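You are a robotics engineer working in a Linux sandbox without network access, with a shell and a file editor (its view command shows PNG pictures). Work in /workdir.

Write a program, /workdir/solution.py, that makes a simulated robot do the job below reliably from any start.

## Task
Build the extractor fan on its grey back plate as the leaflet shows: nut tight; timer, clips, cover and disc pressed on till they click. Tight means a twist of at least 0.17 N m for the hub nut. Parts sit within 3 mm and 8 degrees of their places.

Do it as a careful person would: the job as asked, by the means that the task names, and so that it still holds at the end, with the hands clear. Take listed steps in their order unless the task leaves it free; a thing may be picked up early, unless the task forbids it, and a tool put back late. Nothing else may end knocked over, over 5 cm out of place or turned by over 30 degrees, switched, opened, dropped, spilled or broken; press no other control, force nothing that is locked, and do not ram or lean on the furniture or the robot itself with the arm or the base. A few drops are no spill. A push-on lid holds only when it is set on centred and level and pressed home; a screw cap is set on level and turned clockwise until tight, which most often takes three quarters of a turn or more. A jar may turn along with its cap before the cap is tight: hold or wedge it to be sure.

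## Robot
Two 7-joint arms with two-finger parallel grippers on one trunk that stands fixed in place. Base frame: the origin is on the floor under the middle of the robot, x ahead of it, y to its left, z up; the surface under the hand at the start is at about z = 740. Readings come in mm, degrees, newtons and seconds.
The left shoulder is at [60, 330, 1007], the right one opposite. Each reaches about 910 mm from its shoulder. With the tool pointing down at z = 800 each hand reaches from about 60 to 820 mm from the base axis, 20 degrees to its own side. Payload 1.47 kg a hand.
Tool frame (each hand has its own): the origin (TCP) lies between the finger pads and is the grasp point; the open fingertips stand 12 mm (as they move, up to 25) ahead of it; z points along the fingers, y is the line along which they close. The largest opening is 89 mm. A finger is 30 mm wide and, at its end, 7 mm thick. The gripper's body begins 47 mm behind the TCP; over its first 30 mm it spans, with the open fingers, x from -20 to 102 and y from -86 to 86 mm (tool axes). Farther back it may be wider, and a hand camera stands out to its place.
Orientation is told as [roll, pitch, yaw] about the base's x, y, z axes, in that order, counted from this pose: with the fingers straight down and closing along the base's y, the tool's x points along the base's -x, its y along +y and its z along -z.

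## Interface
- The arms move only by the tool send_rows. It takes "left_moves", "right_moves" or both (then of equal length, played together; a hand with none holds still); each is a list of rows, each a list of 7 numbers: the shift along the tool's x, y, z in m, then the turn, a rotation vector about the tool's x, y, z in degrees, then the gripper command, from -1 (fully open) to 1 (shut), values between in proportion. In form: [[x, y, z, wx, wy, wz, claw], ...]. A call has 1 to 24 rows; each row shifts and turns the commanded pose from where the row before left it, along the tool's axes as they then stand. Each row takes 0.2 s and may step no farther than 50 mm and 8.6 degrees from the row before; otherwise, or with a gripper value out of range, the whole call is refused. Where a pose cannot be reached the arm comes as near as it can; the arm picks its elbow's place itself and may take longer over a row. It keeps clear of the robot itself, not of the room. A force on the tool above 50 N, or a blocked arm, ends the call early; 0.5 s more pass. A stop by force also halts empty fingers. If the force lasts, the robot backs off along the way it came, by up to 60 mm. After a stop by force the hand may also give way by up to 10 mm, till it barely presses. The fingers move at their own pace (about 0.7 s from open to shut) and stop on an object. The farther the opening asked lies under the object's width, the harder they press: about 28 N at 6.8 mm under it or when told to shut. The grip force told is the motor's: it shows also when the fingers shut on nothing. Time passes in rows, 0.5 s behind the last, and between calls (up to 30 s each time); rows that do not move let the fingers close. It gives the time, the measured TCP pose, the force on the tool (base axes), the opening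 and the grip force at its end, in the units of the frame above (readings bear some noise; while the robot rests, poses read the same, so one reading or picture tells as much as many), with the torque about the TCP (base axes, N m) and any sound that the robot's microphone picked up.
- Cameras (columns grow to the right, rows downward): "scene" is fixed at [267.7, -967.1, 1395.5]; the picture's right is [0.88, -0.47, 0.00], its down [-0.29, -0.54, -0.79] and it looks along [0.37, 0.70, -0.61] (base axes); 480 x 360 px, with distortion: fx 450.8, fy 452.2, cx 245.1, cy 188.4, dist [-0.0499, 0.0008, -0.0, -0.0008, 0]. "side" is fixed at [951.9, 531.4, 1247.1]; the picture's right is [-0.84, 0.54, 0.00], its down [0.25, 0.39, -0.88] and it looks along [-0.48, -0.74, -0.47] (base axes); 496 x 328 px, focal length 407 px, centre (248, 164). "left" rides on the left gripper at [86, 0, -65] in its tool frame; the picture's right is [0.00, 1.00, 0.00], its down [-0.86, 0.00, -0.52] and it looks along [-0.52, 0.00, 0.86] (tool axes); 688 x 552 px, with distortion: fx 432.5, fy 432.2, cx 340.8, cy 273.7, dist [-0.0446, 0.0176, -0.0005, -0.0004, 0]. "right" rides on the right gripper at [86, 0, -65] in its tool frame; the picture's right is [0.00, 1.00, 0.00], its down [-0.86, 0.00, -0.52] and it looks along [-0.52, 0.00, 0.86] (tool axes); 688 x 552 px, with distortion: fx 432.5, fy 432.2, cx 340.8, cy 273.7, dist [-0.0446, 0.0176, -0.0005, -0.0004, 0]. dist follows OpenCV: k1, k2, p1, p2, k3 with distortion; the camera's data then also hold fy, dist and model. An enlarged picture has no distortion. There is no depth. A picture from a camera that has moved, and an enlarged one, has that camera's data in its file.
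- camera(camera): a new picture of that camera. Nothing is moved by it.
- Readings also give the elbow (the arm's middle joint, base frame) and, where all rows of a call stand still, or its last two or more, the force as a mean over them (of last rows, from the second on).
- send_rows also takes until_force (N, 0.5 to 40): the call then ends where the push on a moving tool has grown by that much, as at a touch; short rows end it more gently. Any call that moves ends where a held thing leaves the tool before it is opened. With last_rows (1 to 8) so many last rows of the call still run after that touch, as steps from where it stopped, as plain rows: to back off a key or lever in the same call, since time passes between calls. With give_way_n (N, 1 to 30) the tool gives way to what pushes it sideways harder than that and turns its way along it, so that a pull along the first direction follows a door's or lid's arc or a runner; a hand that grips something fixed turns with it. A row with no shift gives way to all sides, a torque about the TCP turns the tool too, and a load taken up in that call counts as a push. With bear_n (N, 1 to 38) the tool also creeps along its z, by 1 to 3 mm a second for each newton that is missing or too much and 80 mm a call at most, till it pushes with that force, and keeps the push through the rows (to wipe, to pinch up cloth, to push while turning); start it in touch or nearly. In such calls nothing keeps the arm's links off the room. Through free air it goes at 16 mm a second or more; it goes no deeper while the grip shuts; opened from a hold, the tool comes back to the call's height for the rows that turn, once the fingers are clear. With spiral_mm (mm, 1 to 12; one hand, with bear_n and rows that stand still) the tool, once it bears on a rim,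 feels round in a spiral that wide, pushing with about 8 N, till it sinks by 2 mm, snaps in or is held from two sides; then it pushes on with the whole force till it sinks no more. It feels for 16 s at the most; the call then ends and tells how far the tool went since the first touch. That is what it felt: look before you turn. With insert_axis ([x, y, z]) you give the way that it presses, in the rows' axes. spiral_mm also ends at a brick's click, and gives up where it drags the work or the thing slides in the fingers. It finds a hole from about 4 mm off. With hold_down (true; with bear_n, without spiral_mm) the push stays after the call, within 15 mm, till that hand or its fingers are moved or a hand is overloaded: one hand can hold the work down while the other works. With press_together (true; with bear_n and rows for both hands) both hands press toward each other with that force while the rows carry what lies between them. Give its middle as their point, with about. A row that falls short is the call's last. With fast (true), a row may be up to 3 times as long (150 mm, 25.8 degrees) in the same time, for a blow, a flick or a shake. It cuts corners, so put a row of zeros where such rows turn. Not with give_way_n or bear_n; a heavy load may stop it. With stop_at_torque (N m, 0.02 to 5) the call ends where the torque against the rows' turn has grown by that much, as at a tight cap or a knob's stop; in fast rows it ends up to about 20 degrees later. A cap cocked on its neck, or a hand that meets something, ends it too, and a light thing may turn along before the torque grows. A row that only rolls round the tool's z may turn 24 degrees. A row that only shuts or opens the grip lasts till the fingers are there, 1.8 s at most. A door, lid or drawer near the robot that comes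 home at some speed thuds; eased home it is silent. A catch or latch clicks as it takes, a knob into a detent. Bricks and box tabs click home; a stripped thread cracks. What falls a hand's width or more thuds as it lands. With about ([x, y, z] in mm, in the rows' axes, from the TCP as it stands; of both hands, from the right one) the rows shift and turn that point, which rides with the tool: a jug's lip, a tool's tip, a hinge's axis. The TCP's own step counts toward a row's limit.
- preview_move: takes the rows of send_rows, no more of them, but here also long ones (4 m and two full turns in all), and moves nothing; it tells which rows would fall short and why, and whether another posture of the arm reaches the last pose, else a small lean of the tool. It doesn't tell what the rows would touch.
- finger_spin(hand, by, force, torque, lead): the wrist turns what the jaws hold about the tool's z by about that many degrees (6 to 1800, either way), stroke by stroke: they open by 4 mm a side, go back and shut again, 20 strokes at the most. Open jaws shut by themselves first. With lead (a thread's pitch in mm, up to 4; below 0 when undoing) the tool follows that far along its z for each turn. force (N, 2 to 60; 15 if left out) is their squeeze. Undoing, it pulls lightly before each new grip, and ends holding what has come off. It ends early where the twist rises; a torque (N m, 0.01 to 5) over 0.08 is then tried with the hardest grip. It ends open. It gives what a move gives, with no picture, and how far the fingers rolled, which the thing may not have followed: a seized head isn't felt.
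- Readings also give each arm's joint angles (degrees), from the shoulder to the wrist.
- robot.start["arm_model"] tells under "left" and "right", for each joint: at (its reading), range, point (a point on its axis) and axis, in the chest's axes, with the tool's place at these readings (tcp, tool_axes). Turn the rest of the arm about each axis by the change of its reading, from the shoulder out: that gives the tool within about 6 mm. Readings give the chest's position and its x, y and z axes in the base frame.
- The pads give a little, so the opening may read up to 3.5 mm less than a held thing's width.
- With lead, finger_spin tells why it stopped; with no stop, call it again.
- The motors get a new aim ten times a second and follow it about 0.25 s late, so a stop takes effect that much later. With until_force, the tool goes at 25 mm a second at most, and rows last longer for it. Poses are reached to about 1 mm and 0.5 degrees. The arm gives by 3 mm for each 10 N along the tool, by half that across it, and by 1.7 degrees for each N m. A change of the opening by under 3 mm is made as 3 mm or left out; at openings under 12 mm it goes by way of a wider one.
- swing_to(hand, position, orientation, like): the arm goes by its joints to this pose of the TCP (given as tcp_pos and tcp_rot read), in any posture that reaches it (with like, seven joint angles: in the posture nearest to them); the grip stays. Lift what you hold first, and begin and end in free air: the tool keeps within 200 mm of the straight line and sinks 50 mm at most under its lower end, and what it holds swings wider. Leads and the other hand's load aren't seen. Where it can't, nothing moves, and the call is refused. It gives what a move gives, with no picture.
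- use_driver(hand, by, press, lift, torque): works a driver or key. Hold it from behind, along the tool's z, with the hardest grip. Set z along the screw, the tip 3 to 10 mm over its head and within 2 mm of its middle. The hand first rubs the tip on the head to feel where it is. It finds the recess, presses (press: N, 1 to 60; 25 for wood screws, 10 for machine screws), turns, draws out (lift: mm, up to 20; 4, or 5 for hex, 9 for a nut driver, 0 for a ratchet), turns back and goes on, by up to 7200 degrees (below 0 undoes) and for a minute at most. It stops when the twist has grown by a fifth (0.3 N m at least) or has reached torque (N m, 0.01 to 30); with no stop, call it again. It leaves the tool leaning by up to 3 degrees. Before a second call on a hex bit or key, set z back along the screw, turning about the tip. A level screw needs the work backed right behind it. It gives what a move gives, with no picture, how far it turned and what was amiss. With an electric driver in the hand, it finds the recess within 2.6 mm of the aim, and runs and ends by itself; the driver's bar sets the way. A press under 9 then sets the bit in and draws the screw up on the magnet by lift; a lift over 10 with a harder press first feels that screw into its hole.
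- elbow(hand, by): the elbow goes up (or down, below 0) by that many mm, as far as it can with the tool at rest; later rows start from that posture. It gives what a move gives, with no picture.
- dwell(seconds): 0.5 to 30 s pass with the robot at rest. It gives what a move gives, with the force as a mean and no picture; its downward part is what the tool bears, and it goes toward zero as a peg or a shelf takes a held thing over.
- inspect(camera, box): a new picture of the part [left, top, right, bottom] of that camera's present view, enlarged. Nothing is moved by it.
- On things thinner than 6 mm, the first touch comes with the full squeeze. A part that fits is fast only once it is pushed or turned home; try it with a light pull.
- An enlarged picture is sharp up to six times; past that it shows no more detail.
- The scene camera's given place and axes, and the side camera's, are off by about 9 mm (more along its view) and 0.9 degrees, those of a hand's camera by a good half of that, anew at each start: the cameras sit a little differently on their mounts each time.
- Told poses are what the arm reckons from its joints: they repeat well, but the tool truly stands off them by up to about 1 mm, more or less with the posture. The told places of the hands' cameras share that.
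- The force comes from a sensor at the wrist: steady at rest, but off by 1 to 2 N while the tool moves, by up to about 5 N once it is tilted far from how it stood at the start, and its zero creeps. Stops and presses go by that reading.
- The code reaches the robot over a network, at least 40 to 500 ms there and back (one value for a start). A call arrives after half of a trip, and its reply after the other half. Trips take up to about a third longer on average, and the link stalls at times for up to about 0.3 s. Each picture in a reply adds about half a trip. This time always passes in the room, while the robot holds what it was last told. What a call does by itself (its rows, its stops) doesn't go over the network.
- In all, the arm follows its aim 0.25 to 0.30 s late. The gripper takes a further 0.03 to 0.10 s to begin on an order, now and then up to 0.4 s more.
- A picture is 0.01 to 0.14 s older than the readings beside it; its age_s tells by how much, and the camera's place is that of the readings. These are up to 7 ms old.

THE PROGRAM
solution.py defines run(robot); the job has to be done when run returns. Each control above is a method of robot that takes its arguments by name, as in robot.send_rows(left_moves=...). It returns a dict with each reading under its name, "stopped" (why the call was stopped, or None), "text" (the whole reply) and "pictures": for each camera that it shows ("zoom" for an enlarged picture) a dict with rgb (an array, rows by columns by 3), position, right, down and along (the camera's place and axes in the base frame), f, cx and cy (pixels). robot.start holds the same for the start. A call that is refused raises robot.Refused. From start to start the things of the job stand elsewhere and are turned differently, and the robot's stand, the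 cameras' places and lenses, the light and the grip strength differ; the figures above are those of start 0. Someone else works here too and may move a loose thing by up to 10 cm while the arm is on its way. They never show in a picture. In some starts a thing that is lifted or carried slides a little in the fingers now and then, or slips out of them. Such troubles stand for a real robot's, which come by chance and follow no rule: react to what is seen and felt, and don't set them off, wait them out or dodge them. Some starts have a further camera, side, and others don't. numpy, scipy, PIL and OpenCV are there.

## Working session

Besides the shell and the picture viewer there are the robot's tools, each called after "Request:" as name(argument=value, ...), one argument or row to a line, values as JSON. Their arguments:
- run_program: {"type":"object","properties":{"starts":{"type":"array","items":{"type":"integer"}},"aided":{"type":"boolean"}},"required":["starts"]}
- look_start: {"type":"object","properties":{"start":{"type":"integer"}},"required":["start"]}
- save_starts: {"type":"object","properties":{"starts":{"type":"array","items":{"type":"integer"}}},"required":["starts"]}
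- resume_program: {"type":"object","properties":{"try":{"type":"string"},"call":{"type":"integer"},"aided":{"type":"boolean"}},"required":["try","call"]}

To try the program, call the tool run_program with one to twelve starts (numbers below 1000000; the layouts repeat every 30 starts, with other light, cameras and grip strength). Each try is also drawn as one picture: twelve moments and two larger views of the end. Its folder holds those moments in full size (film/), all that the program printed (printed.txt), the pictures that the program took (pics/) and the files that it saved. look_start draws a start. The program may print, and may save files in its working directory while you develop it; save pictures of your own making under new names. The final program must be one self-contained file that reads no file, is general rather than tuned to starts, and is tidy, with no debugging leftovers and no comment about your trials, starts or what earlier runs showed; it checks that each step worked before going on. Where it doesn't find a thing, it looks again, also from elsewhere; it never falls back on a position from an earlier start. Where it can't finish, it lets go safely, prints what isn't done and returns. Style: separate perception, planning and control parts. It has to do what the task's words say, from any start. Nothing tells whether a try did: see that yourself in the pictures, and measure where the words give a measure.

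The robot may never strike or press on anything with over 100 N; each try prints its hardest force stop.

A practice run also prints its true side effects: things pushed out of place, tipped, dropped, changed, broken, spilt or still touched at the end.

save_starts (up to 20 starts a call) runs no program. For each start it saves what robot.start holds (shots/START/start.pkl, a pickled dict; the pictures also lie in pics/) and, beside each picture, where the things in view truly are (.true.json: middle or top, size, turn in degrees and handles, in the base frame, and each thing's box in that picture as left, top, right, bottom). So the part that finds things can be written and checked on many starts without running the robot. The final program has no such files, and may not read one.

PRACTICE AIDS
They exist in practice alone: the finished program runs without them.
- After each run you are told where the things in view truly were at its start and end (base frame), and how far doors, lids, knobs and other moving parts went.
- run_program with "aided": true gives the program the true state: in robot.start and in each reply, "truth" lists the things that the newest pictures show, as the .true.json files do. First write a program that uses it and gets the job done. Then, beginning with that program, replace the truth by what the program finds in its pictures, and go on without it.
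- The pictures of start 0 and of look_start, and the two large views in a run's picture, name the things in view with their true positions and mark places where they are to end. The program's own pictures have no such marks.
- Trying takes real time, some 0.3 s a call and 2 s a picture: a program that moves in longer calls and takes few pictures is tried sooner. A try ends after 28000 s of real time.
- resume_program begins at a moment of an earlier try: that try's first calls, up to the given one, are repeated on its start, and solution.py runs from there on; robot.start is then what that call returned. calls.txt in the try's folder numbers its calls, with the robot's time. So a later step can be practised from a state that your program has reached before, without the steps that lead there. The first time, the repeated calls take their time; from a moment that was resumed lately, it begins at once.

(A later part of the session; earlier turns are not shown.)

```bash
cd /workdir && cat src/3_percept.py; cat sm.sh show.sh sl.sh resume.sh build.sh
```

```text
# ======================================================================================
# Perception
# ======================================================================================

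NOMINAL_MOUNT = pose((86.4, 0, -64.8), (0, -31.13, 0)) @ pose(turn=(0, 0, 90))
LEAST_SCORE = 0.3


class View:
    """A hand camera's picture, freed of distortion, and the pose that it was taken from."""

    def __init__(self, picture, tool, gap, mount):
        self.rgb, self.tool, self.gap, self.camera = picture['rgb'], tool, gap, tool @ mount
        self.focal, self.centre = picture['f'], np.array([picture['cx'], picture['cy']])
        self.size = self.rgb.shape[1::-1]
        if picture.get('dist') is not None:
            lens = np.array([[self.focal, 0, self.centre[0]], [0, picture['fy'], self.centre[1]], [0, 0, 1]])
            ideal = lens.copy()
            ideal[1, 1] = self.focal
            maps = cv2.initUndistortRectifyMap(lens, np.array(picture['dist'], float), None, ideal,
                                               self.size, cv2.CV_32FC1)
            self.rgb = cv2.remap(self.rgb, *maps, cv2.INTER_CUBIC, borderMode=cv2.BORDER_REPLICATE)
        self.tone = cv2.GaussianBlur(16 * np.sqrt(self.rgb.astype(np.float32) + 4), (0, 0), 0.9)

    @cached_property
    def tints(self):
        """The hue and the brightness of each pixel, counted from the table's wood."""
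        red, green, blue = np.moveaxis(2 * np.log(self.tone / 16), 2, 0)
        tints = np.dstack([red - green, blue - green, green])
        wood = np.array([0.26, -0.43, 4.7])
        woody = tints[(abs(tints - wood) < (0.16, 0.15, 0.9)).all(axis=2)]
        return (tints - (np.median(woody, axis=0) if len(woody) > 5000 else wood)).astype(np.float32)

    @cached_property
    def field(self):
        return edge_field(self.tone, 3.5, 1.2)

    @cached_property
    def unmasked(self):
        """1 where the picture shows the room, 0 where it shows the fingers."""
        mask = np.ones(self.size[::-1], np.float32)
        for box in finger_solids(self.gap).solids:
            corners = list(itertools.product(*((box.at[k] - box.half[k], box.at[k] + box.half[k]) for k in (0, 1)),
                                             (box.bottom, box.top)))
            hull = cv2.convexHull(self.project(carry(self.tool, corners))[0].astype(np.int32))
            cv2.fillConvexPoly(mask, hull, 0)
        return cv2.erode(mask, np.ones((7, 7)), borderValue=0)

    def plane_map(self, corner, z, step):
        """The homography from a level plane, in steps from a corner, to the picture."""
        plane = np.array([[step, 0, corner[0]], [0, step, corner[1]], [0, 0, z], [0, 0, 1]])
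        lens = np.array([[self.focal, 0, self.centre[0]], [0, self.focal, self.centre[1]], [0, 0, 1]])
        return lens @ (inv(self.camera) @ plane)[:3]

    def project(self, points):
        """The pixels and depths of points in the base frame."""
        local = carry(inv(self.camera), points)
        depths = np.maximum(local[..., 2], 1.0)
        return local[..., :2] / depths[..., None] * self.focal + self.centre, depths

    def shows(self, pixels, margin=4):
        return ((pixels > margin) & (pixels < np.subtract(self.size, margin + 1))).all(axis=-1)

    def hidden(self, points, others):
        """Which points lie behind the fingers or behind one of the other things."""
        hidden = np.zeros(len(points), bool)
        for shape, place in [(finger_solids(self.gap), self.tool)] + [(o.kind.shape, o.place) for o in others]:
            back = inv(place)
            hidden |= shape.hides(carry(back, points), carry(back, self.camera[:3, 3]))
        return hidden

    def edges(self, shape, place, others=None):
        """The visible edge points of a shape: base frame, pixel, normal in the picture, depth."""
        eye = carry(inv(place), self.camera[:3, 3])
        local, tangents = shape.edges_from(eye)
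        points = carry(place, local)
        pixels, depths = self.project(points)
        ways = self.project(carry(place, local + 0.1 * tangents))[0] - pixels
        lengths = norm(ways, axis=1)
        keep = self.shows(pixels) & (lengths > 0.025 * self.focal / depths) & ~shape.hides(local, eye)
        if others is not None:
            keep &= ~self.hidden(points, others)
        normals = ways[keep, ::-1] * (-1, 1) / lengths[keep, None]
        return points[keep], pixels[keep], normals, depths[keep]

    def nearest_edges(self, pixels, normals, reach):
        """Along each normal, the offset (pixels) and strength of the likeliest edge within reach."""
        steps = np.arange(-reach - 2, reach + 3, dtype=np.float32)
        lines = pixels[:, None] + normals[:, None] * steps[None, :, None]
        along = (normals[:, ::-1] * (-1, 1))[:, None]
        profiles = sum(sample(self.tone, lines + k * along) for k in (-1.2, 0, 1.2)) / 3
        slopes = norm(profiles[:, 2:] - profiles[:, :-2], axis=2) / 2
        before, middle, after, steps = slopes[:, :-2], slopes[:, 1:-1], slopes[:, 2:], steps[2:-2]
        peaks = np.where((middle >= after) & (middle > before), middle, 0)
        best = np.arange(len(pixels)), np.argmax(np.sqrt(peaks) * np.exp(-1.5 * (steps / reach) ** 2), axis=1)
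        fine = 0.5 * (before - after)[best] / np.minimum((before - 2 * middle + after)[best], -1e-6)
        return steps[best[1]] + np.clip(fine, -1, 1), peaks[best]


def sample(image, pixels):
    pixels = pixels.astype(np.float32)
    return cv2.remap(image, pixels[..., 0], pixels[..., 1], cv2.INTER_LINEAR, borderMode=cv2.BORDER_REPLICATE)


def fit_edges(shape, place, views, spread, reaches, others=None, pivot=(0, 0, 0)):
    """Moves a shape till its edges lie on those in the views. Gives the pose and its support (0 to 1).

    spread says how far the pose may be off, along and about its own axes through the pivot;
    reaches are the distances (mm) over which edges are sought, round by round.
    """
    spread = np.array(spread, float)
    free = spread > 0
    start, shift, support = place @ pose(pivot), np.zeros(6), 0.0
    for reach in reaches:
        rows, misses, weights, grains = [], [], [], []
        frame = start @ pose(shift[:3], shift[3:])
        for view in views:
            points, pixels, normals, depths = view.edges(shape, frame @ inv(pose(pivot)), others)
            if not len(points):
                continue
            grain = depths / view.focal
            offsets, strengths = view.nearest_edges(pixels, normals, max(2, round(reach / np.median(grain))))
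            slant = ((pixels - view.centre) * normals).sum(axis=1) / view.focal
            pushes = np.c_[normals, -slant] @ view.camera[:3, :3].T @ frame[:3, :3]
            rows.append(np.c_[pushes, np.radians(np.cross(carry(inv(frame), points), pushes))][:, free])
            misses.append(offsets * grain)
            weights.append(strengths ** 2 / (strengths ** 2 + 2.5 ** 2))
            grains.append(grain)
        if sum(map(len, rows)) < 12:
            return place, 0.0
        rows, misses, weights, grains = map(np.concatenate, (rows, misses, weights, grains))
        scale, step = np.maximum(0.6 * grains, reach / 4), np.zeros(free.sum())
        for _ in range(8):
            trust = weights / (1 + ((misses - rows @ step) / scale) ** 2) / (2 * scale) ** 2
            step = np.linalg.solve(rows.T @ (rows * trust[:, None]) + np.diag(spread[free] ** -2),
                                   rows.T @ (trust * misses) - shift[free] / spread[free] ** 2)
        shift[free] += step
        support = np.mean(weights * np.exp(-((misses - rows @ step) / np.maximum(grains, 0.3)) ** 2))
    return start @ pose(shift[:3], shift[3:]) @ inv(pose(pivot)), support


def edge_field(tone, faint, blur):
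    """The direction of the edges in a picture, as a vector of twice their angle; long where they are plain."""
    across, down = (cv2.Sobel(tone, cv2.CV_32F, *order, scale=1 / 8) for order in ((1, 0), (0, 1)))
    xx, yy, xy = (across ** 2).sum(axis=2), (down ** 2).sum(axis=2), (across * down).sum(axis=2)
    return cv2.GaussianBlur(np.dstack([xx - yy, 2 * xy]) / (xx + yy + faint ** 2)[..., None], (0, 0), blur)


def doubled(normals):
    return np.c_[normals[:, 0] ** 2 - normals[:, 1] ** 2, 2 * normals[:, 0] * normals[:, 1]]


def sweep(shape, places, shifts, view, field, others=None):
    """Of these poses, each moved by each of the shifts, the one whose edges agree best with the view's."""
    best, best_score = places[0], -1.0
    for place in places:
        points, _, normals, _ = view.edges(shape, place, others)
        if len(points) < 12:
            continue
        for some in np.array_split(shifts, len(shifts) // 4000 + 1):
            pixels = view.project(points + some[:, None])[0]
            scores = ((sample(field, pixels) * doubled(normals)).sum(axis=2) * view.shows(pixels)).mean(axis=1)
            if scores.max() > best_score:
                best, best_score = pose(some[scores.argmax()]) @ place, scores.max()
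    return best


def grid(*axes):
    """All combinations of offsets; each axis is given as (half range, step)."""
    return np.array(list(itertools.product(*(np.arange(-(half // step), half // step + 1) * step
                                             for half, step in axes))), float)


def find_mount(whole, enlarged):
    """How a camera truly sits on its hand, from the outline of the open fingers, and the support.

    The views come with the nominal mount.
    """
    fingers = finger_outline()
    shifts = grid((16, 1), (16, 1), (32, 2)) @ whole.camera[:3, :3].T
    place = sweep(fingers, [whole.tool], shifts, whole, edge_field(whole.tone, 9, 2.5))
    place, _ = fit_edges(fingers, place, [whole], (3, 3, 3, 1, 1, 1), (2, 1.5, 1))
    place, support = fit_edges(fingers, place, enlarged, (3, 3, 3, 1, 1, 1), (0.8, 0.5, 0.3, 0.3))
    return inv(place) @ whole.camera, support


def likeness(tints, colour):
    """How well each tint matches a colour, from 0 to 1."""
    matt, glossy, (dark, bright) = map(np.float32, colour)
    way = glossy - matt
    share = np.clip((tints[..., :2] - matt) @ way / max(way @ way, 1e-6), 0, 1)
    miss = (((tints[..., :2] - matt - share[..., None] * way) / np.float32((0.07, 0.11))) ** 2).sum(axis=-1)
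    return np.exp(-miss - ((tints[..., 2] - np.clip(tints[..., 2], dark, bright)) / 0.15) ** 2)


def top_view(views, colour, z, region, step):
    """The edges and a colour in a level plane, as a mean over all views that show each spot."""
    corner, size = region[0], tuple(((np.subtract(region[1], region[0])) / step).astype(int) + 1)
    sums = np.zeros(size[::-1] + (4,), np.float32)
    for view in views:
        homography = view.plane_map(corner, z, step)
        columns, rows = np.meshgrid(*map(np.arange, size), sparse=True)
        depths = homography[2, 0] * columns + homography[2, 1] * rows + homography[2, 2]
        shrink = step * view.focal / max(view.camera[2, 3] - z, 50) / 1.3

        def lay(image):
            if shrink > 1.2:
                image = cv2.GaussianBlur(image, (0, 0), 0.45 * shrink)
            return cv2.warpPerspective(image, homography, size, flags=cv2.INTER_LINEAR | cv2.WARP_INVERSE_MAP)

        seen = cv2.erode(lay(view.unmasked), np.ones((3, 3))) * ((depths > 20) & (depths < 750))
        if seen.any():
            layers = [edge_field(lay(view.tone), 4, 1.0), lay(likeness(view.tints, colour)), np.ones_like(seen)]
            sums += np.dstack(layers) * seen[..., None]
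    return sums[..., :3] / np.maximum(sums[..., 3:], 1)


def face_template(kind, yaw, step):
    """What top_view is correlated with: the face's edges, and its colour against the rim round it."""
    rim = 4 + kind.size / 8
    reach = int((kind.size + 2 * rim + norm(kind.face.at)) / step) + 1
    spots = np.stack(np.meshgrid(*[np.arange(-reach, reach + 1) * step] * 2), axis=-1)
    turn = upright(0, 0, 0, yaw)[:2, :2]
    distances = kind.face.level_distance(spots @ turn)
    within, around = distances < 0, (distances > rim / 3) & (distances < 2 * rim)
    template = np.zeros(distances.shape + (3,), np.float32)
    template[..., 2] = within / within.sum() - 0.6 * around / around.sum()
    level = (abs(kind.shape.points[:, 2] - kind.face.top) < 5.5) & (kind.shape.tangents[:, 2] == 0)
    columns, rows = (np.round(kind.shape.points[level, :2] @ turn.T / step).astype(int) + reach).T
    np.add.at(template[..., :2], (rows, columns), -doubled(kind.shape.tangents[level, :2] @ turn.T) / level.sum())
    return template


def proposals(views, kind, level, region, count):
    """The likeliest places in a region for things of a kind that stand upright at this level."""
    step = 2.5 if kind.size > 60 else 1.5 if kind.size > 14 else 1.0
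    margin = 1.3 * kind.size
    region = np.add(region, [[-margin], [margin]])
    plane = top_view(views, kind.colour, level + kind.face.top, region, step)
    yaws = kind.yaws(np.degrees(2.2 * step / kind.size)) if len(kind.face.half) == 2 else [0.0]
    if kind is LEAFLET:
        yaws = np.arange(-120, -60, 1.5)
    scores, best_yaws = np.full(plane.shape[:2], -9.0), np.zeros(plane.shape[:2])
    for yaw in yaws:
        template = face_template(kind, yaw, step)
        score = sum(cv2.filter2D(plane[..., k], -1, template[..., k], borderType=cv2.BORDER_CONSTANT)
                    for k in range(3))
        best_yaws[score > scores] = yaw
        scores = np.maximum(scores, score)
    border = int(margin / step)
    scores = np.pad(scores[border:-border, border:-border], border, constant_values=-9)
    places = []
    while len(places) < count and scores.max() > 0.25:
        row, column = np.unravel_index(scores.argmax(), scores.shape)
        places.append(upright(*(region[0] + step * np.array([column, row])), level, best_yaws[row, column]))
        cv2.circle(scores, (int(column), int(row)), int(min(kind.size + 6, 40) / step), -9, -1)
    return places


def face_colour(view, kind, place, others=()):
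    """How well the picture has the kind's colour where its face would be; None if that is out of sight."""
    spots = grid(*[(kind.size, kind.size / 5)] * 2) + kind.face.at
    spots = spots[(kind.face.level_distance(spots) < -1) & (norm(spots - kind.face.at, axis=1) >= kind.face.bore)]
    points = carry(place, np.c_[spots, np.full(len(spots), kind.face.top)])
    pixels = view.project(points)[0]
    pixels = pixels[view.shows(pixels) & ~view.hidden(points, others)]
    if len(pixels) < 0.3 * len(points):
        return None
    return likeness(sample(view.tints, pixels[:, None]), kind.colour).mean()


def wood_around(view, kind, place, others):
    """How much of the ground round a thing looks like the table's top."""
    local = (kind.radius + 9) * heading(np.arange(0, 360, 10)).T
    local = np.c_[local, np.zeros(len(local))]
    points = carry(place, local)
    pixels = view.project(points)[0]
    pixels = pixels[view.shows(pixels) & ~view.hidden(points, others + [Thing(kind, place)])]
    return likeness(sample(view.tints, pixels[:, None]), WOOD).mean() if len(pixels) else 0.0


def examine(views, kind, place, others, span=5):
    """Fits a kind near a place. Its score tells how well edges and colour agree."""
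    views = [view for view in views if face_colour(view, kind, place, others) is not None]
    if not views:
        return Thing(kind, place, 0.0)
    best = max(views, key=lambda view: len(view.edges(kind.shape, place, others)[0])
               / np.sqrt(norm(view.camera[:3, 3] - place[:3, 3])))
    if len(kind.face.half) == 1:
        turns = kind.yaws(4)
    else:
        turns = np.arange(-2, 3) * np.degrees(1.5 / kind.size)
        turns = np.r_[turns, turns + 180] if kind.name == PLATE.name else turns
    place = sweep(kind.shape, [place @ upright(0, 0, 0, turn) for turn in turns], grid((span, 1), (span, 1), (0, 1)),
                  best, best.field, others)
    place, support = fit_edges(kind.shape, place, views, (3, 3, 0.4, 0, 0, 3 if kind.period else 0),
                               (2.5, 1.5, 1.0), others)
    colour = max(face_colour(view, kind, place, others) or 0.0 for view in views)
    ground = 1.0
    if kind.size < 60 and abs(place[2, 3] - TABLE_Z) < 2:
        ground = max(wood_around(view, kind, place, others) for view in views)
    return Thing(kind, place, support * min(1.0, colour / 0.55) * min(1.0, ground / 0.5))


def overlap(first, second):
    """Whether the middle of either thing lies within the other."""
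    return any(min(a.kind.shape.clearances(carry(inv(a.place), b.place[:3, 3] + (0, 0, 1)))) < 0
               for a, b in ((first, second), (second, first)))


def find_things(views, wanted, region, known, level=TABLE_Z):
    """Finds the wanted things (kind: number) in a region, besides the known ones. Large things go first."""
    found = []
    for large in (True, False):
        others = known + found
        candidates = [examine(views, kind, place, others)
                      for kind, number in wanted.items() if (kind.size > 60) == large
                      for place in proposals(views, kind, level, region, number + 3)]
        for thing in sorted(candidates, key=lambda candidate: -candidate.score):
            if (thing.score > LEAST_SCORE and sum(other.kind is thing.kind for other in found) < wanted[thing.kind]
                    and not any(overlap(thing, other) for other in known + found)):
                found.append(thing)
    return found


def refit(thing, views, others, span):
    """A known thing as new views show it, within a span of where it was."""
    kind = thing.kind
    turns = np.arange(-4, 5) * 1.5 / np.radians(max(kind.size, 40)) if kind.period else [0]
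    place = sweep(kind.shape, [thing.place @ upright(0, 0, 0, turn) for turn in turns],
                  grid((span, 0.6), (span, 0.6), (0, 1)), views[0], views[0].field, others)
    place, support = fit_edges(kind.shape, place, views, (2, 2, 0.5, 0, 0, 2 if kind.period else 0),
                               (1.2, 0.8, 0.5, 0.4), others)
    colour = face_colour(views[0], kind, place, others)
    return Thing(kind, place, support * (1.0 if colour is None else min(1.0, colour / 0.4)))


def refit_held(thing, views, pivot):
    """A thing in the fingers as new views show it. It may have slid along the pads or swung about them."""
    kind, view = thing.kind, views[0]
    shifts = grid((6, 0.5), (1, 0.5), (6, 2)) @ view.tool[:3, :3].T
    spread = (1.5, 1.5, 0.8, 0.5, 0.5, 1.5 if kind.period else 0)
    fits = [fit_edges(kind.shape, start, views, spread, (1.2, 0.8, 0.5, 0.3, 0.3), [], pivot)
            for start in (thing.place, sweep(kind.shape, [thing.place], shifts, view, view.field, []))]
    place, support = fits[1] if fits[1][1] > fits[0][1] + 0.05 else fits[0]
    return Thing(kind, place, support)


class Table:
    """Where the table's top shows bare."""
    REGION = ((170, -780), (930, 560))
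    STEP = 4

    def __init__(self, views):
        bare = top_view(views, WOOD, TABLE_Z, self.REGION, self.STEP)[..., 2]
        bare = cv2.morphologyEx((bare > 0.3).astype(np.uint8), cv2.MORPH_CLOSE, np.ones((11, 11)))
        self.room = self.STEP * cv2.distanceTransform(np.pad(bare, 1), cv2.DIST_L2, 5)[1:-1, 1:-1]

    def free_spots(self, kind, things):
        """Spots where a thing of this kind has room to stand and to be taken."""
        rows, columns = np.nonzero(self.room[::5, ::5] > kind.radius + 20)
        spots = np.c_[np.c_[columns, rows] * 5 * self.STEP + self.REGION[0], np.full(len(rows), TABLE_Z)]
        room = np.full(len(spots), np.inf)
        for thing in things:
            local = carry(inv(thing.place), spots)
            for solid in thing.kind.shape.solids:
                room = np.minimum(room, solid.level_distance(local) - kind.radius - min(solid.top, 90) * 0.6)
        return spots[room >= min(35, np.percentile(room, 90)), :2] if len(spots) else []


#!/bin/sh
# sm.sh RUNPREFIX: short summary of logs
for d in /workdir/runs/$1*; do echo "## $d $(cat $d/printed.txt | head -3 | tr '\n' ' ')"; python3 - $d/log.txt <<'P'
import sys,re
out=[];cur=''
for l in open(sys.argv[1]):
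    l=re.sub(r'\s+',' ',l).replace('[ ','[').strip(); w=l.split(' ')
    num=lambda: [float(x) for x in re.findall(r'-?\d+\.?\d*',l)]
    if l.startswith('====='): out.append(cur); cur=w[1][:5]+':'
    elif l.startswith('TROUBLE'): cur+=' !!'+l[8:70]+'!!'
    elif l.startswith('fetch'): cur+=' fetch-'+w[1]+'-t%d'%num()[6]
    elif l.startswith('moved'): cur+=' MOVED'
    elif l.startswith('held'):
        n=num()
        if n[6]<.5 or max(map(abs,n[:3]))>1.2 or max(map(abs,n[3:6]))>1.2: cur+=' held'+str(n)
    elif l.startswith('refit'):
        n=num()
        if n[6]<.47: cur+=' refit-%s%.2f'%(w[1][:4],n[6])
    elif l.startswith('down'): cur+=' d%.1f'%num()[2]
    elif l.startswith('twists'): cur+=' T%.2f'%num()[-1]
    elif l.startswith('stroke'): last=w[2]; cur=re.sub(r' turned\S+','',cur)+' turned'+w[2]
    elif l.startswith('calibrate'): cur+=' cal%s'%w[2]
    elif l.startswith('found'): cur+='' if num()[6]>.42 else ' weak-'+w[1]+str(num()[6])
    elif l.startswith('.'):
        if 'heard' in l: cur+=' '+l.split('heard: ')[1][:25]+'@%.0f'%float(re.search(r'F \[\S+ \S+ ([^\] ]+)',l).group(1))
        if 'left the tool' in l: cur+=' LEFT'
        elif 'stopped' in l and 'as much as' not in l and 'torque grew' not in l: cur+=' STOP('+l.split('stopped')[1][:80]+')'
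out.append(cur); print(' | '.join(out))
P
done
#!/bin/sh
# show.sh RUN FROM [lines]: the log from a step on, shortened
sed -n "/===== $2/,\$p" /workdir/runs/$1/log.txt | sed 's/stopped in row \([0-9]*\) ([a-z]* hand): the force on the tool changed by as much as was asked[^"]*/TOUCH\1/; s/  */ /g; s/\[ /[/g' | grep -v '^keep' | cut -c1-${4:-260} | head -${3:-100}
#!/bin/sh
sed 's/stopped in row \([0-9]*\) ([a-z]* hand): the \([a-z]*\)[^"]*\(heard: .*\)/STOP\1 \2 \3/; s/stopped in row \([0-9]*\) ([a-z]* hand): the \([a-z]*\).*/STOP\1 \2/; s/  */ /g; s/\[ /[/g; s/ j \[[^]]*\]//' | grep -v '^keep' | cut -c1-${1:-170}
#!/bin/sh
# resume.sh RUN TAG [experiment.py]: solution.py that goes on from a saved state
cd /workdir; ./build.sh solution.py
python3 - "$1" "$2" <<'P'
import sys,base64,zlib,pickle
b=open(f'runs/{sys.argv[1]}/s_{sys.argv[2]}.pkl','rb').read()
open('solution.py','a').write('\nRESUME = %r\n'%base64.b64encode(zlib.compress(b)).decode())
print('call',pickle.loads(b)['n'])
P
[ -n "$3" ] && cat "$3" >> solution.py
true
#!/bin/sh
cd /workdir; cat src/[0-9]*.py > ${1:-dev/lib.py}
```

```bash
cd /workdir && ls runs/024_start0 | head -80; grep -n "=====\|TROUBLE" runs/024_start0/log.txt
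```

```text
calls.txt
film
film.png
k001.pkl
k001_survey_cover.jpg
k002.pkl
k002_refit_capacitor.jpg
k003.pkl
k003_held_capacitor.jpg
k004.pkl
k004_refit_plate.jpg
k005.pkl
k005_held_capacitor.jpg
k006.pkl
k006_refit_plate.jpg
k007.pkl
k007_refit_plate.jpg
k008.pkl
k008_refit_timer.jpg
k009.pkl
k009_refit_timer.jpg
k010.pkl
k010_search_timer.jpg
k011.pkl
k011_refit_timer.jpg
k012.pkl
k012_held_timer.jpg
k013.pkl
k013_refit_plate.jpg
k014.pkl
k014_held_timer.jpg
k015.pkl
k015_refit_plate.jpg
k016.pkl
k016_refit_plate.jpg
k017.pkl
k017_refit_shutter.jpg
k018.pkl
k018_held_shutter.jpg
k019.pkl
k019_refit_plate.jpg
k020.pkl
k020_refit_plate.jpg
k021.pkl
k021_refit_mount.jpg
k022.pkl
k022_held_mount.jpg
k023.pkl
k023_refit_plate.jpg
k024.pkl
k024_held_mount.jpg
k025.pkl
k025_refit_plate.jpg
k026.pkl
k026_search_.jpg
k027.pkl
k027_search_.jpg
k028.pkl
k028_search_.jpg
k029.pkl
k029_search_.jpg
k030.pkl
k030_search_.jpg
log.txt
pics
printed.txt
s_0_36.pkl
s_1_64.pkl
s_1_74.pkl
s_1_81.pkl
s_2_114.pkl
s_3_132.pkl
s_overcapacitor.pkl
s_overmount.pkl
s_overshutter.pkl
s_overtimer.pkl
solution.py
44:===== capacitor
91:===== timer
105:TROUBLE the fingers missed the timer
106:===== timer
113:TROUBLE the timer is not where it was
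117:===== timer
168:===== shutter
198:===== mount
233:TROUBLE the back plate is not where it was
```

```bash
cd /workdir && sed -n 44,240p runs/024_start0/log.txt | ./sl.sh 190
```

```text
===== capacitor
state 0 36
grasp capacitor 0.59 [0. -0. 44.18 -155.88 -90. -0. ] 225
 . 91.1 r [475.1 -78.5 838.9] [0.1 -0.1 -120. ] F [0.3 0.2 -0.1] T 0.0 g 34.0 0.1
 . 92.4 r [475.2 -79. 839. ] [0.1 -0.1 -120. ] F [0.3 0.4 -0.3] T 0.0 g 34.0 0.0
refit capacitor [-0.03 1.63 -0.01 0. 0. 0. ] 0.77
 . 94.5 r [476. -77.3 822.5] [0.1 -0.1 -120. ] F [0.1 0.3 0. ] T 0.0 g 34.0 0.0
 . 96.9 r [475.9 -76.8 784. ] [0. -0.1 -120. ] F [-0.1 0.1 0. ] T 0.0 g 34.0 0.0
at grasp [0.43 0.12 0.13 0. -0.1 -0. ]
 . 98.5 r [476. -76.9 784. ] [0.1 -0.1 -120. ] F [0. 0.2 0. ] T 0.0 g 22.0 28.3
 . 99.9 r [476.3 -76.9 808.9] [0.1 -0.1 -120.1] F [-0.2 0.3 -0.3] T 0.0 g 22.0 27.8
 . 102.6 r [438.7 -166.2 818.2] [0. 0.1 -160.7] F [-0.1 0.5 -0.3] T -0.01 g 22.0 28.3
 . 103.9 r [438.7 -166. 818.2] [0. 0.1 -160.7] F [0. 0.5 -0.4] T -0.01 g 22.0 27.8
held capacitor [-0.66 -0.07 0.13 -0.02 -0.61 -0. ] 0.76
refit back plate [0.91 1.65 0.06 0. 0. 0.2 ] 0.62
guide [0. -0. 0.01 0. 0. -0. ] 0.63
state overcapacitor 48
 . 106.2 r [437.1 -165.1 805.1] [0. 0.7 -160.7] F [0. 0.5 -0.3] T 0.0 g 22.0 27.4
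over seat [0.03 0.29 16.75 0.21 -0.03 0.1 ]
 . 107.7 r [437.5 -165.5 801.1] [0. 0.6 -160.7] F [-0.2 0.4 -0.4] T 0.0 g 22.0 28.0 STOP4 force
down [0.55 0.18 12.75 0.12 0.02 0.1 ]
 . 109.3 r [437.1 -164.9 819.2] [0.4 0.4 -161.2] F [-0.1 -0.1 -0.3] T 0.0 g 22.0 28.0
 . 110.6 r [437.1 -164.9 819.2] [0.3 0.4 -161.2] F [0. 0.1 -0.2] T 0.0 g 22.0 28.1
held capacitor [-0.01 0.01 -0.02 -0.06 -0.08 -0. ] 0.76
refit back plate [0.08 -1.01 0.05 0. 0. -0.29] 0.62
guide [0. -0. 0. 0. 0. 0.] 0.62
state overcapacitor 54
 . 112.9 r [437.7 -164.7 805.1] [-0.3 0.5 -161.1] F [0. 0.8 -0.2] T 0.0 g 22.0 28.1
 . 114.0 r [437.7 -164.8 805.2] [-0.2 0.5 -161.1] F [0. 0.7 -0.3] T 0.0 g 22.0 27.5
 . 115.2 r [437.7 -164.8 805.2] [-0.2 0.5 -161.1] F [-0.1 0.7 -0.3] T 0.0 g 22.0 28.1
 . 116.3 r [438.8 -164.4 805.9] [-0.2 0.5 -161.1] F [-0.1 0.4 -0.4] T -0.01 g 22.0 27.6
over seat [-0.07 0.6 17.52 0.04 0.23 -0. ]
 . 117.9 r [438.6 -164.9 800.7] [0.1 0.8 -161.1] F [-0.3 0.3 -0.2] T -0.01 g 22.0 27.9 STOP4 force
down [0.42 0.18 12.32 0.15 -0.18 -0.01]
 . 119.9 r [438.6 -164.4 787.9] [0. 0.3 -161. ] F [-1.4 -2.1 8.7] T 0.02 g 22.0 28.1
down [-0.16 0.26 -0.47 -0.24 0.15 0.09]
fixed [-0.16 0.26 -0.47 -0.24 0.15 0.09]
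 . 122.1 r [438.5 -164.4 787.9] [-0.2 0.4 -161. ] F [-0.1 0.1 0. ] T 0.01 g 29.6 0.1
 . 123.7 r [438.5 -165.1 840. ] [-0.2 0.5 -161.1] F [0.1 0.3 -0.1] T -0.01 g 29.6 0.0
 . 124.9 r [438.4 -164.9 839.7] [-0.2 0.4 -161.1] F [-0.1 0.3 -0.1] T -0.01 g 29.6 0.0
refit back plate [0.22 -1.64 0.39 0. 0. -0.43] 0.58
===== timer
state 1 64
fetch left [545.3 208.38 775.04 178.96 -19.28 -0. ] 0.0 [590. -60. 740. 0. 0. 145.42]
 . 129.5 r [299.6 -438.9 1060.4] [0. 0.1 -179.9] F [-0.1 0.3 0.1] T -0.01 g 29.6 0.1
 . 133.2 l [544.5 207.4 829.6] [0.1 -0.2 167.5] F [0.4 0.1 0.4] T 0.01 g 56.0 0.0
 . 134.4 l [544.3 207.6 829.6] [0.1 -0.2 167.5] F [0.3 0. 0.4] T 0.02 g 56.0 0.0
refit timer [0.57 -0.73 0.37 0. 0. 0.61] 0.92
 . 136.7 l [544.8 209.2 805.7] [0.1 -0.1 168. ] F [0.1 0. 0.2] T 0.01 g 56.0 0.1
 . 138.8 l [544.6 208.9 775.4] [0.2 -0.1 168. ] F [0.2 0.3 -0.1] T 0.01 g 56.0 0.0
at grasp [-0.23 0.37 0.01 -0.2 -0.1 0.31]
 . 140.8 l [544.8 209.2 775.7] [0.1 -0.1 168.2] F [0.1 0.1 0.3] T 0.01 g 0.0 20.4
 . 142.4 l [544.8 209.2 775.7] [0.1 -0.1 168.2] F [0.2 0.1 0.2] T 0.01 g 55.6 0.0
 . 143.7 l [544.5 209.3 831. ] [0.1 0. 168.3] F [0. 0.2 -0.2] T 0.0 g 55.6 0.1
TROUBLE the fingers missed the timer
===== timer
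state 1 74
fetch left [544.9 209.21 775.41 179.06 -18.34 -0. ] 0.0 [590. -60. 740. 0. 0. 145.95]
 . 145.3 l [544.7 209. 830.9] [0.1 -0.1 168.2] F [0. 0.1 0.1] T 0.01 g 55.6 0.1
 . 146.6 l [544.7 209. 830.9] [0.1 -0.1 168.2] F [0.2 -0.2 0.1] T 0.01 g 55.6 0.1
refit timer [-5.51 -3.51 -0.08 0. 0. 10.18] 0.0
TROUBLE the timer is not where it was
 . 150.1 l [504.8 218.2 1010.1] [0. 31.4 166.1] F [0.3 0.9 1.3] T -0.05 g 88.8 0.1
 . 151.2 l [505. 218.2 1009.8] [0. 31.4 166.1] F [0.3 1.1 1.2] T -0.05 g 88.8 0.1
===== timer
state 1 81
grasp timer 1.83 [-0. -0. 36.31 -127.28 127.28 0. ] 0
 . 155.7 l [298.9 399. 1060.4] [-0.1 0.1 -179.9] F [0.2 0. 0. ] T 0.02 g 88.8 0.1
 . 161.7 r [456.4 169.7 830.7] [-0.2 0. -101. ] F [-0.2 0.2 -0.1] T -0.01 g 43.6 0.1
 . 162.9 r [456.4 169.5 830.9] [-0.1 0.1 -101.1] F [-0.3 0.2 -0.3] T 0.0 g 43.6 0.1
refit timer [0.14 -1.39 0.55 0. 0. -0.08] 0.88
 . 165.2 r [456.5 171.2 807.4] [0.4 0. -100.5] F [-0.1 0.3 0. ] T 0.0 g 43.6 0.2
 . 167.4 r [456.2 171.1 776.3] [-0.2 0. -100.5] F [0.1 0.5 -0.2] T 0.0 g 43.6 0.0
at grasp [-0. 0.04 0.51 0.2 -0. -0.31]
 . 168.8 r [456.3 171.2 776.7] [-0.1 0.1 -100.5] F [0.2 0.4 -0.1] T 0.0 g 32.0 27.7
 . 170.1 r [456.1 170.8 801.3] [-0.1 0.1 -100.5] F [-0.2 0.1 -0.6] T -0.01 g 32.0 27.6
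 . 174.0 r [533.3 -157. 806.3] [0. 0.1 -176.4] F [-0.1 0.1 -1.1] T 0.0 g 32.0 27.6
 . 175.2 r [533.4 -157.2 806.9] [-0.1 0.2 -176.3] F [-0.4 0.3 -0.8] T 0.0 g 32.0 27.9
held timer [-0.37 -0.03 -0.35 -0.11 0.22 -0.22] 0.84
refit back plate [-0.76 0.95 -0.75 0. 0. 0.11] 0.55
guide [-0.03 0.04 -0.05 0. 0. 0.02] 0.56
state overtimer 94
 . 177.8 r [533.5 -157.7 791.1] [-0.1 0.2 -176.3] F [0. 0.1 -0.6] T 0.0 g 32.0 27.5
over seat [-0.32 -0.13 10.96 -0.32 0.11 0.01]
 . 179.4 r [534.3 -157.8 786.5] [-0.3 -0.2 -176.3] F [0.3 0.6 -0.3] T 0.0 g 32.0 27.6 STOP4 force
down [-0.34 -0.67 6.36 0.08 -0.09 0.01]
 . 181.1 r [533. -157.5 805. ] [-0.3 -0.2 -176.3] F [0. 0.4 -0.5] T -0.01 g 32.0 27.8
 . 182.3 r [533. -157.5 804.9] [-0.3 -0.2 -176.3] F [0.1 0.5 -0.5] T -0.01 g 32.0 27.8
held timer [0.02 -0. -0.02 -0.02 0.02 -0.01] 0.84
refit back plate [-0.2 -0.07 0.21 0. 0. -0.03] 0.58
guide [-0. 0. -0.04 0. 0. -0.01] 0.57
state overtimer 100
 . 184.7 r [532.8 -157.5 791. ] [0. 0.1 -176.4] F [-0.2 0.4 -0.3] T 0.0 g 32.0 28.2
 . 185.8 r [532.9 -157.5 790.9] [0. 0.1 -176.4] F [-0.2 0.5 -0.5] T 0.0 g 32.0 28.5
 . 187.0 r [534.2 -157.8 791.2] [-0.3 -0.3 -176.3] F [-0.2 0.4 -0.6] T -0.01 g 32.0 28.0
over seat [-0.12 -0.37 10.85 0.16 -0.07 0.08]
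 . 188.6 r [534. -157.6 786.4] [-0.3 -0.3 -176.3] F [-0.1 0.5 -0.3] T 0.01 g 32.0 27.7 STOP4 force
down [0.09 -0.18 6.05 0.16 -0.07 0.08]
 . 190.0 r [533.9 -157.7 786.3] [-0.4 -0.1 -176.4] F [-0.1 0.6 4.6] T 0.01 g 32.0 28.4
 . 191.3 r [533.7 -157.7 785.6] [-0.4 -0.1 -176.4] F [-2.5 -0.2 9.6] T -0.01 g 32.0 27.9
 . 192.7 r [533.9 -157.9 784.4] [-0.5 -0.1 -176.4] F [-3.7 0.3 14. ] T 0.0 g 32.0 27.7
 . 194.1 r [533.8 -157.8 783.9] [-0.4 0.1 -176.4] F [-5.3 -0.9 19.3] T 0.0 g 32.0 28.0
 . 195.4 r [533.9 -157.7 780.3] [-0.3 0.1 -176.5] F [-4.1 -0.8 17.6] T 0.0 g 32.0 27.5 heard: snap
 . 196.8 r [534. -157.7 780.3] [-0.3 0.1 -176.4] F [-0.6 0.1 -0.2] T -0.01 g 32.0 27.3
fixed [-0.01 -0.42 -0.05 -0.24 -0.08 -0.02]
 . 198.2 r [533.7 -157.6 780.7] [0.1 -0.2 -176.4] F [-0.1 0.2 -0.5] T 0.0 g 40.0 0.0
 . 199.7 r [533.6 -157.1 836.2] [0.1 -0.1 -176.4] F [0. 0.3 -0.3] T 0.0 g 40.0 0.0
 . 200.9 r [533.6 -157.2 835.8] [0.1 -0.2 -176.4] F [0. 0.2 -0.3] T -0.01 g 40.0 0.0
refit back plate [0.04 -1. -0.15 0. 0. -0.07] 0.63
===== shutter
state 2 114
grasp shutter 0.7 [0. -0. 34.46 -178.46 23.49 0. ] 0
 . 205.2 r [426.6 46.3 829.1] [0.2 0.1 -130.5] F [0. 0.4 -0.6] T 0.0 g 58.0 0.0
 . 206.4 r [426.9 45.9 829.3] [0.1 0.1 -130.6] F [0.1 0.4 -0.5] T -0.01 g 58.0 0.0
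refit shutter [1.12 1.4 0.39 0. 0. -1.42] 0.8
 . 208.7 r [426.3 47.5 801.5] [-0.3 -0.1 -131.8] F [0. 0.3 -0.2] T -0.01 g 58.0 0.1
 . 211.6 r [426. 47.4 775. ] [0.1 -0.1 -131.7] F [-0.1 0.4 -0.2] T 0.0 g 58.0 0.1
at grasp [-0.07 0.55 -0.15 -0.1 -0.1 -0. ]
 . 214.3 r [426. 47.5 775. ] [0.1 -0.1 -131.7] F [-0.1 0.3 -0.2] T 0.0 g 44.4 28.2
 . 215.7 r [425.8 47.4 800.2] [0.2 -0.1 -131.7] F [-0.1 0.5 -0.6] T -0.01 g 44.4 28.0
 . 221.1 r [498. -292.6 802.7] [0.1 -0.1 -101.6] F [-0.1 0.4 -0.6] T -0.01 g 44.4 27.8
 . 222.3 r [497.8 -292.2 803. ] [0. -0.1 -101.5] F [-0.2 0.4 -0.7] T 0.0 g 44.4 27.7
held shutter [-0.19 -0.01 -0.08 0.07 0.08 -0.01] 0.74
refit back plate [0.44 0.34 1.22 0. 0. -0.06] 0.66
guide [0.02 0.02 0.06 0. 0. 0.03] 0.66
state overshutter 126
 . 224.7 r [497.4 -291.3 789.5] [0.1 -0.1 -101.5] F [0.1 0.4 -0.3] T 0.0 g 44.4 28.0
over seat [0.12 -0.39 9.77 0.04 -0.1 0.06]
 . 226.6 r [497.9 -291.3 778.8] [0.1 -0.1 -101.5] F [0. 0.4 0. ] T 0.0 g 44.4 27.6 STOP5 force
down [0.09 -0.89 -0.93 0.04 -0.1 0.06]
fixed [0.09 -0.89 -0.93 0.04 -0.1 0.06]
 . 228.0 r [497.2 -290.9 778.8] [0.1 -0.1 -101.5] F [0. 0.1 -0.5] T -0.01 g 53.6 0.0
 . 229.6 r [496.8 -290.9 833.6] [0.1 -0.1 -101.5] F [0. 0.5 -0.5] T 0.0 g 53.6 0.1
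 . 230.8 r [496.8 -290.9 833.7] [0.1 -0.1 -101.5] F [0.1 0.5 -0.5] T 0.0 g 53.6 0.2
refit back plate [0.47 0.12 -0.51 0. 0. 0.99] 0.52
===== mount
state 3 132
grasp mount 1.9 [0. -0. 27.73 -180. -0. -0. ] 300
 . 236.2 r [664.1 -190.6 823.9] [-0.1 0. -179.9] F [0.1 0.3 -0.1] T -0.01 g 27.6 0.1
 . 237.5 r [664. -190.3 823.5] [-0.1 0. -179.8] F [0.1 0.3 -0.4] T -0.01 g 27.6 0.1
refit mount [-0.95 0.78 0.01 0. 0. 0. ] 0.87
 . 239.6 r [663.5 -190.2 795.4] [0.3 -0.1 179.7] F [0. 0.3 -0.3] T -0.01 g 27.6 0.1
 . 241.6 r [664.1 -190. 768.7] [0.3 -0.1 179.7] F [0.3 0.3 -0.2] T 0.0 g 27.6 0.0
at grasp [0.24 0.3 -0.32 -0.3 -0.1 0.3 ]
 . 243.0 r [664. -190. 768.7] [0.3 -0.1 179.7] F [0.3 0.4 -0.3] T 0.0 g 13.6 9.1
 . 244.4 r [663.6 -190.3 794.2] [0.3 -0.1 179.7] F [0.5 0.1 -0.3] T -0.01 g 13.6 9.3
 . 247.0 r [489.9 -189.8 815.5] [0.6 0. -145.8] F [0.2 0.3 -0.2] T 0.0 g 13.6 9.5
 . 248.2 r [490.2 -189.6 815.5] [0.6 0.1 -145.9] F [0.2 0.2 -0.3] T 0.0 g 13.6 8.9
held mount [-0.69 0.31 0.55 -0.04 0.1 0. ] 0.61
refit back plate [-0.31 -0.82 -0.23 0. 0. -0.72] 0.51
guide [-0.14 0.28 0.27 0. 0. -0.37] 0.55
state overmount 144
 . 250.7 r [492.3 -189.6 801.9] [0.2 -0.1 -146.9] F [0.1 0.5 -0.3] T 0.0 g 13.6 9.2
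 . 251.9 r [490.9 -188.9 801.7] [0.2 -0.2 -146.9] F [0.1 0.5 -0.2] T 0.0 g 13.6 9.4
 . 253.0 r [490.9 -188.9 801.7] [0.2 -0.2 -146.9] F [0.2 0.6 -0.3] T 0.0 g 13.6 9.1
 . 254.2 r [492.2 -189.5 803.1] [0.2 -0.1 -146.9] F [0.1 0.6 -0.5] T 0.0 g 13.6 9.8
over seat [0.01 -0.67 29.83 0.06 -0.1 0.07]
 . 255.9 r [492.3 -189. 796.1] [0.2 -0.2 -146.9] F [-0.1 0.5 -0.4] T -0.01 g 15.6 15.0 STOP5 force
down [0.32 -0.31 22.83 0.06 -0. 0.07]
 . 257.9 r [492.1 -189.3 786.2] [0.2 -0.1 -146.9] F [0.3 0.3 -2.6] T -0.01 g 16.0 16.6 STOP7 force
down [0.04 -0.45 12.93 0.06 -0.1 0.07]
 . 259.6 r [492.3 -188.9 816.9] [0.3 -0.1 -146.9] F [0.2 0.3 -3.6] T -0.01 g 16.0 16.9
 . 260.8 r [492.2 -189. 816.7] [0.3 -0.1 -146.9] F [0.1 0.4 -3.5] T -0.01 g 16.0 16.8
held mount [0.07 -0.28 -0.36 0.05 -0.4 -0. ] 0.58
refit back plate [1.46 3.06 -0.09 0. 0. -2.46] 0.14
TROUBLE the back plate is not where it was
 . 266.8 r [511.3 -77.9 791. ] [0.5 0.4 -146.9] F [0.9 0.9 2.4] T -0.01 g 16.0 16.9
 . 268.0 r [510.6 -79.3 789.9] [0.3 0.4 -146.8] F [-0.3 0.4 -2.9] T -0.01 g 16.0 17.3 STOP2 force
 . 269.3 r [510.9 -78.9 790.2] [0.4 0.1 -146.9] F [-0.2 0.4 -0.2] T -0.01 g 23.2 0.0
 . 270.9 r [511.1 -78.5 845.9] [0.6 -0.1 -146.9] F [0.1 0.3 -0.6] T -0.02 g 23.2 0.1
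 . 273.7 r [454.9 -237.7 1011. ] [0.1 30.8 -167. ] F [0.2 0.4 -0.5] T -0.03 g 88.8 0.1
 . 275.0 r [455.1 -237.6 1010.8] [0.1 30.7 -167. ] F [0.2 0.4 -0.5] T -0.04 g 88.8 0.0
```

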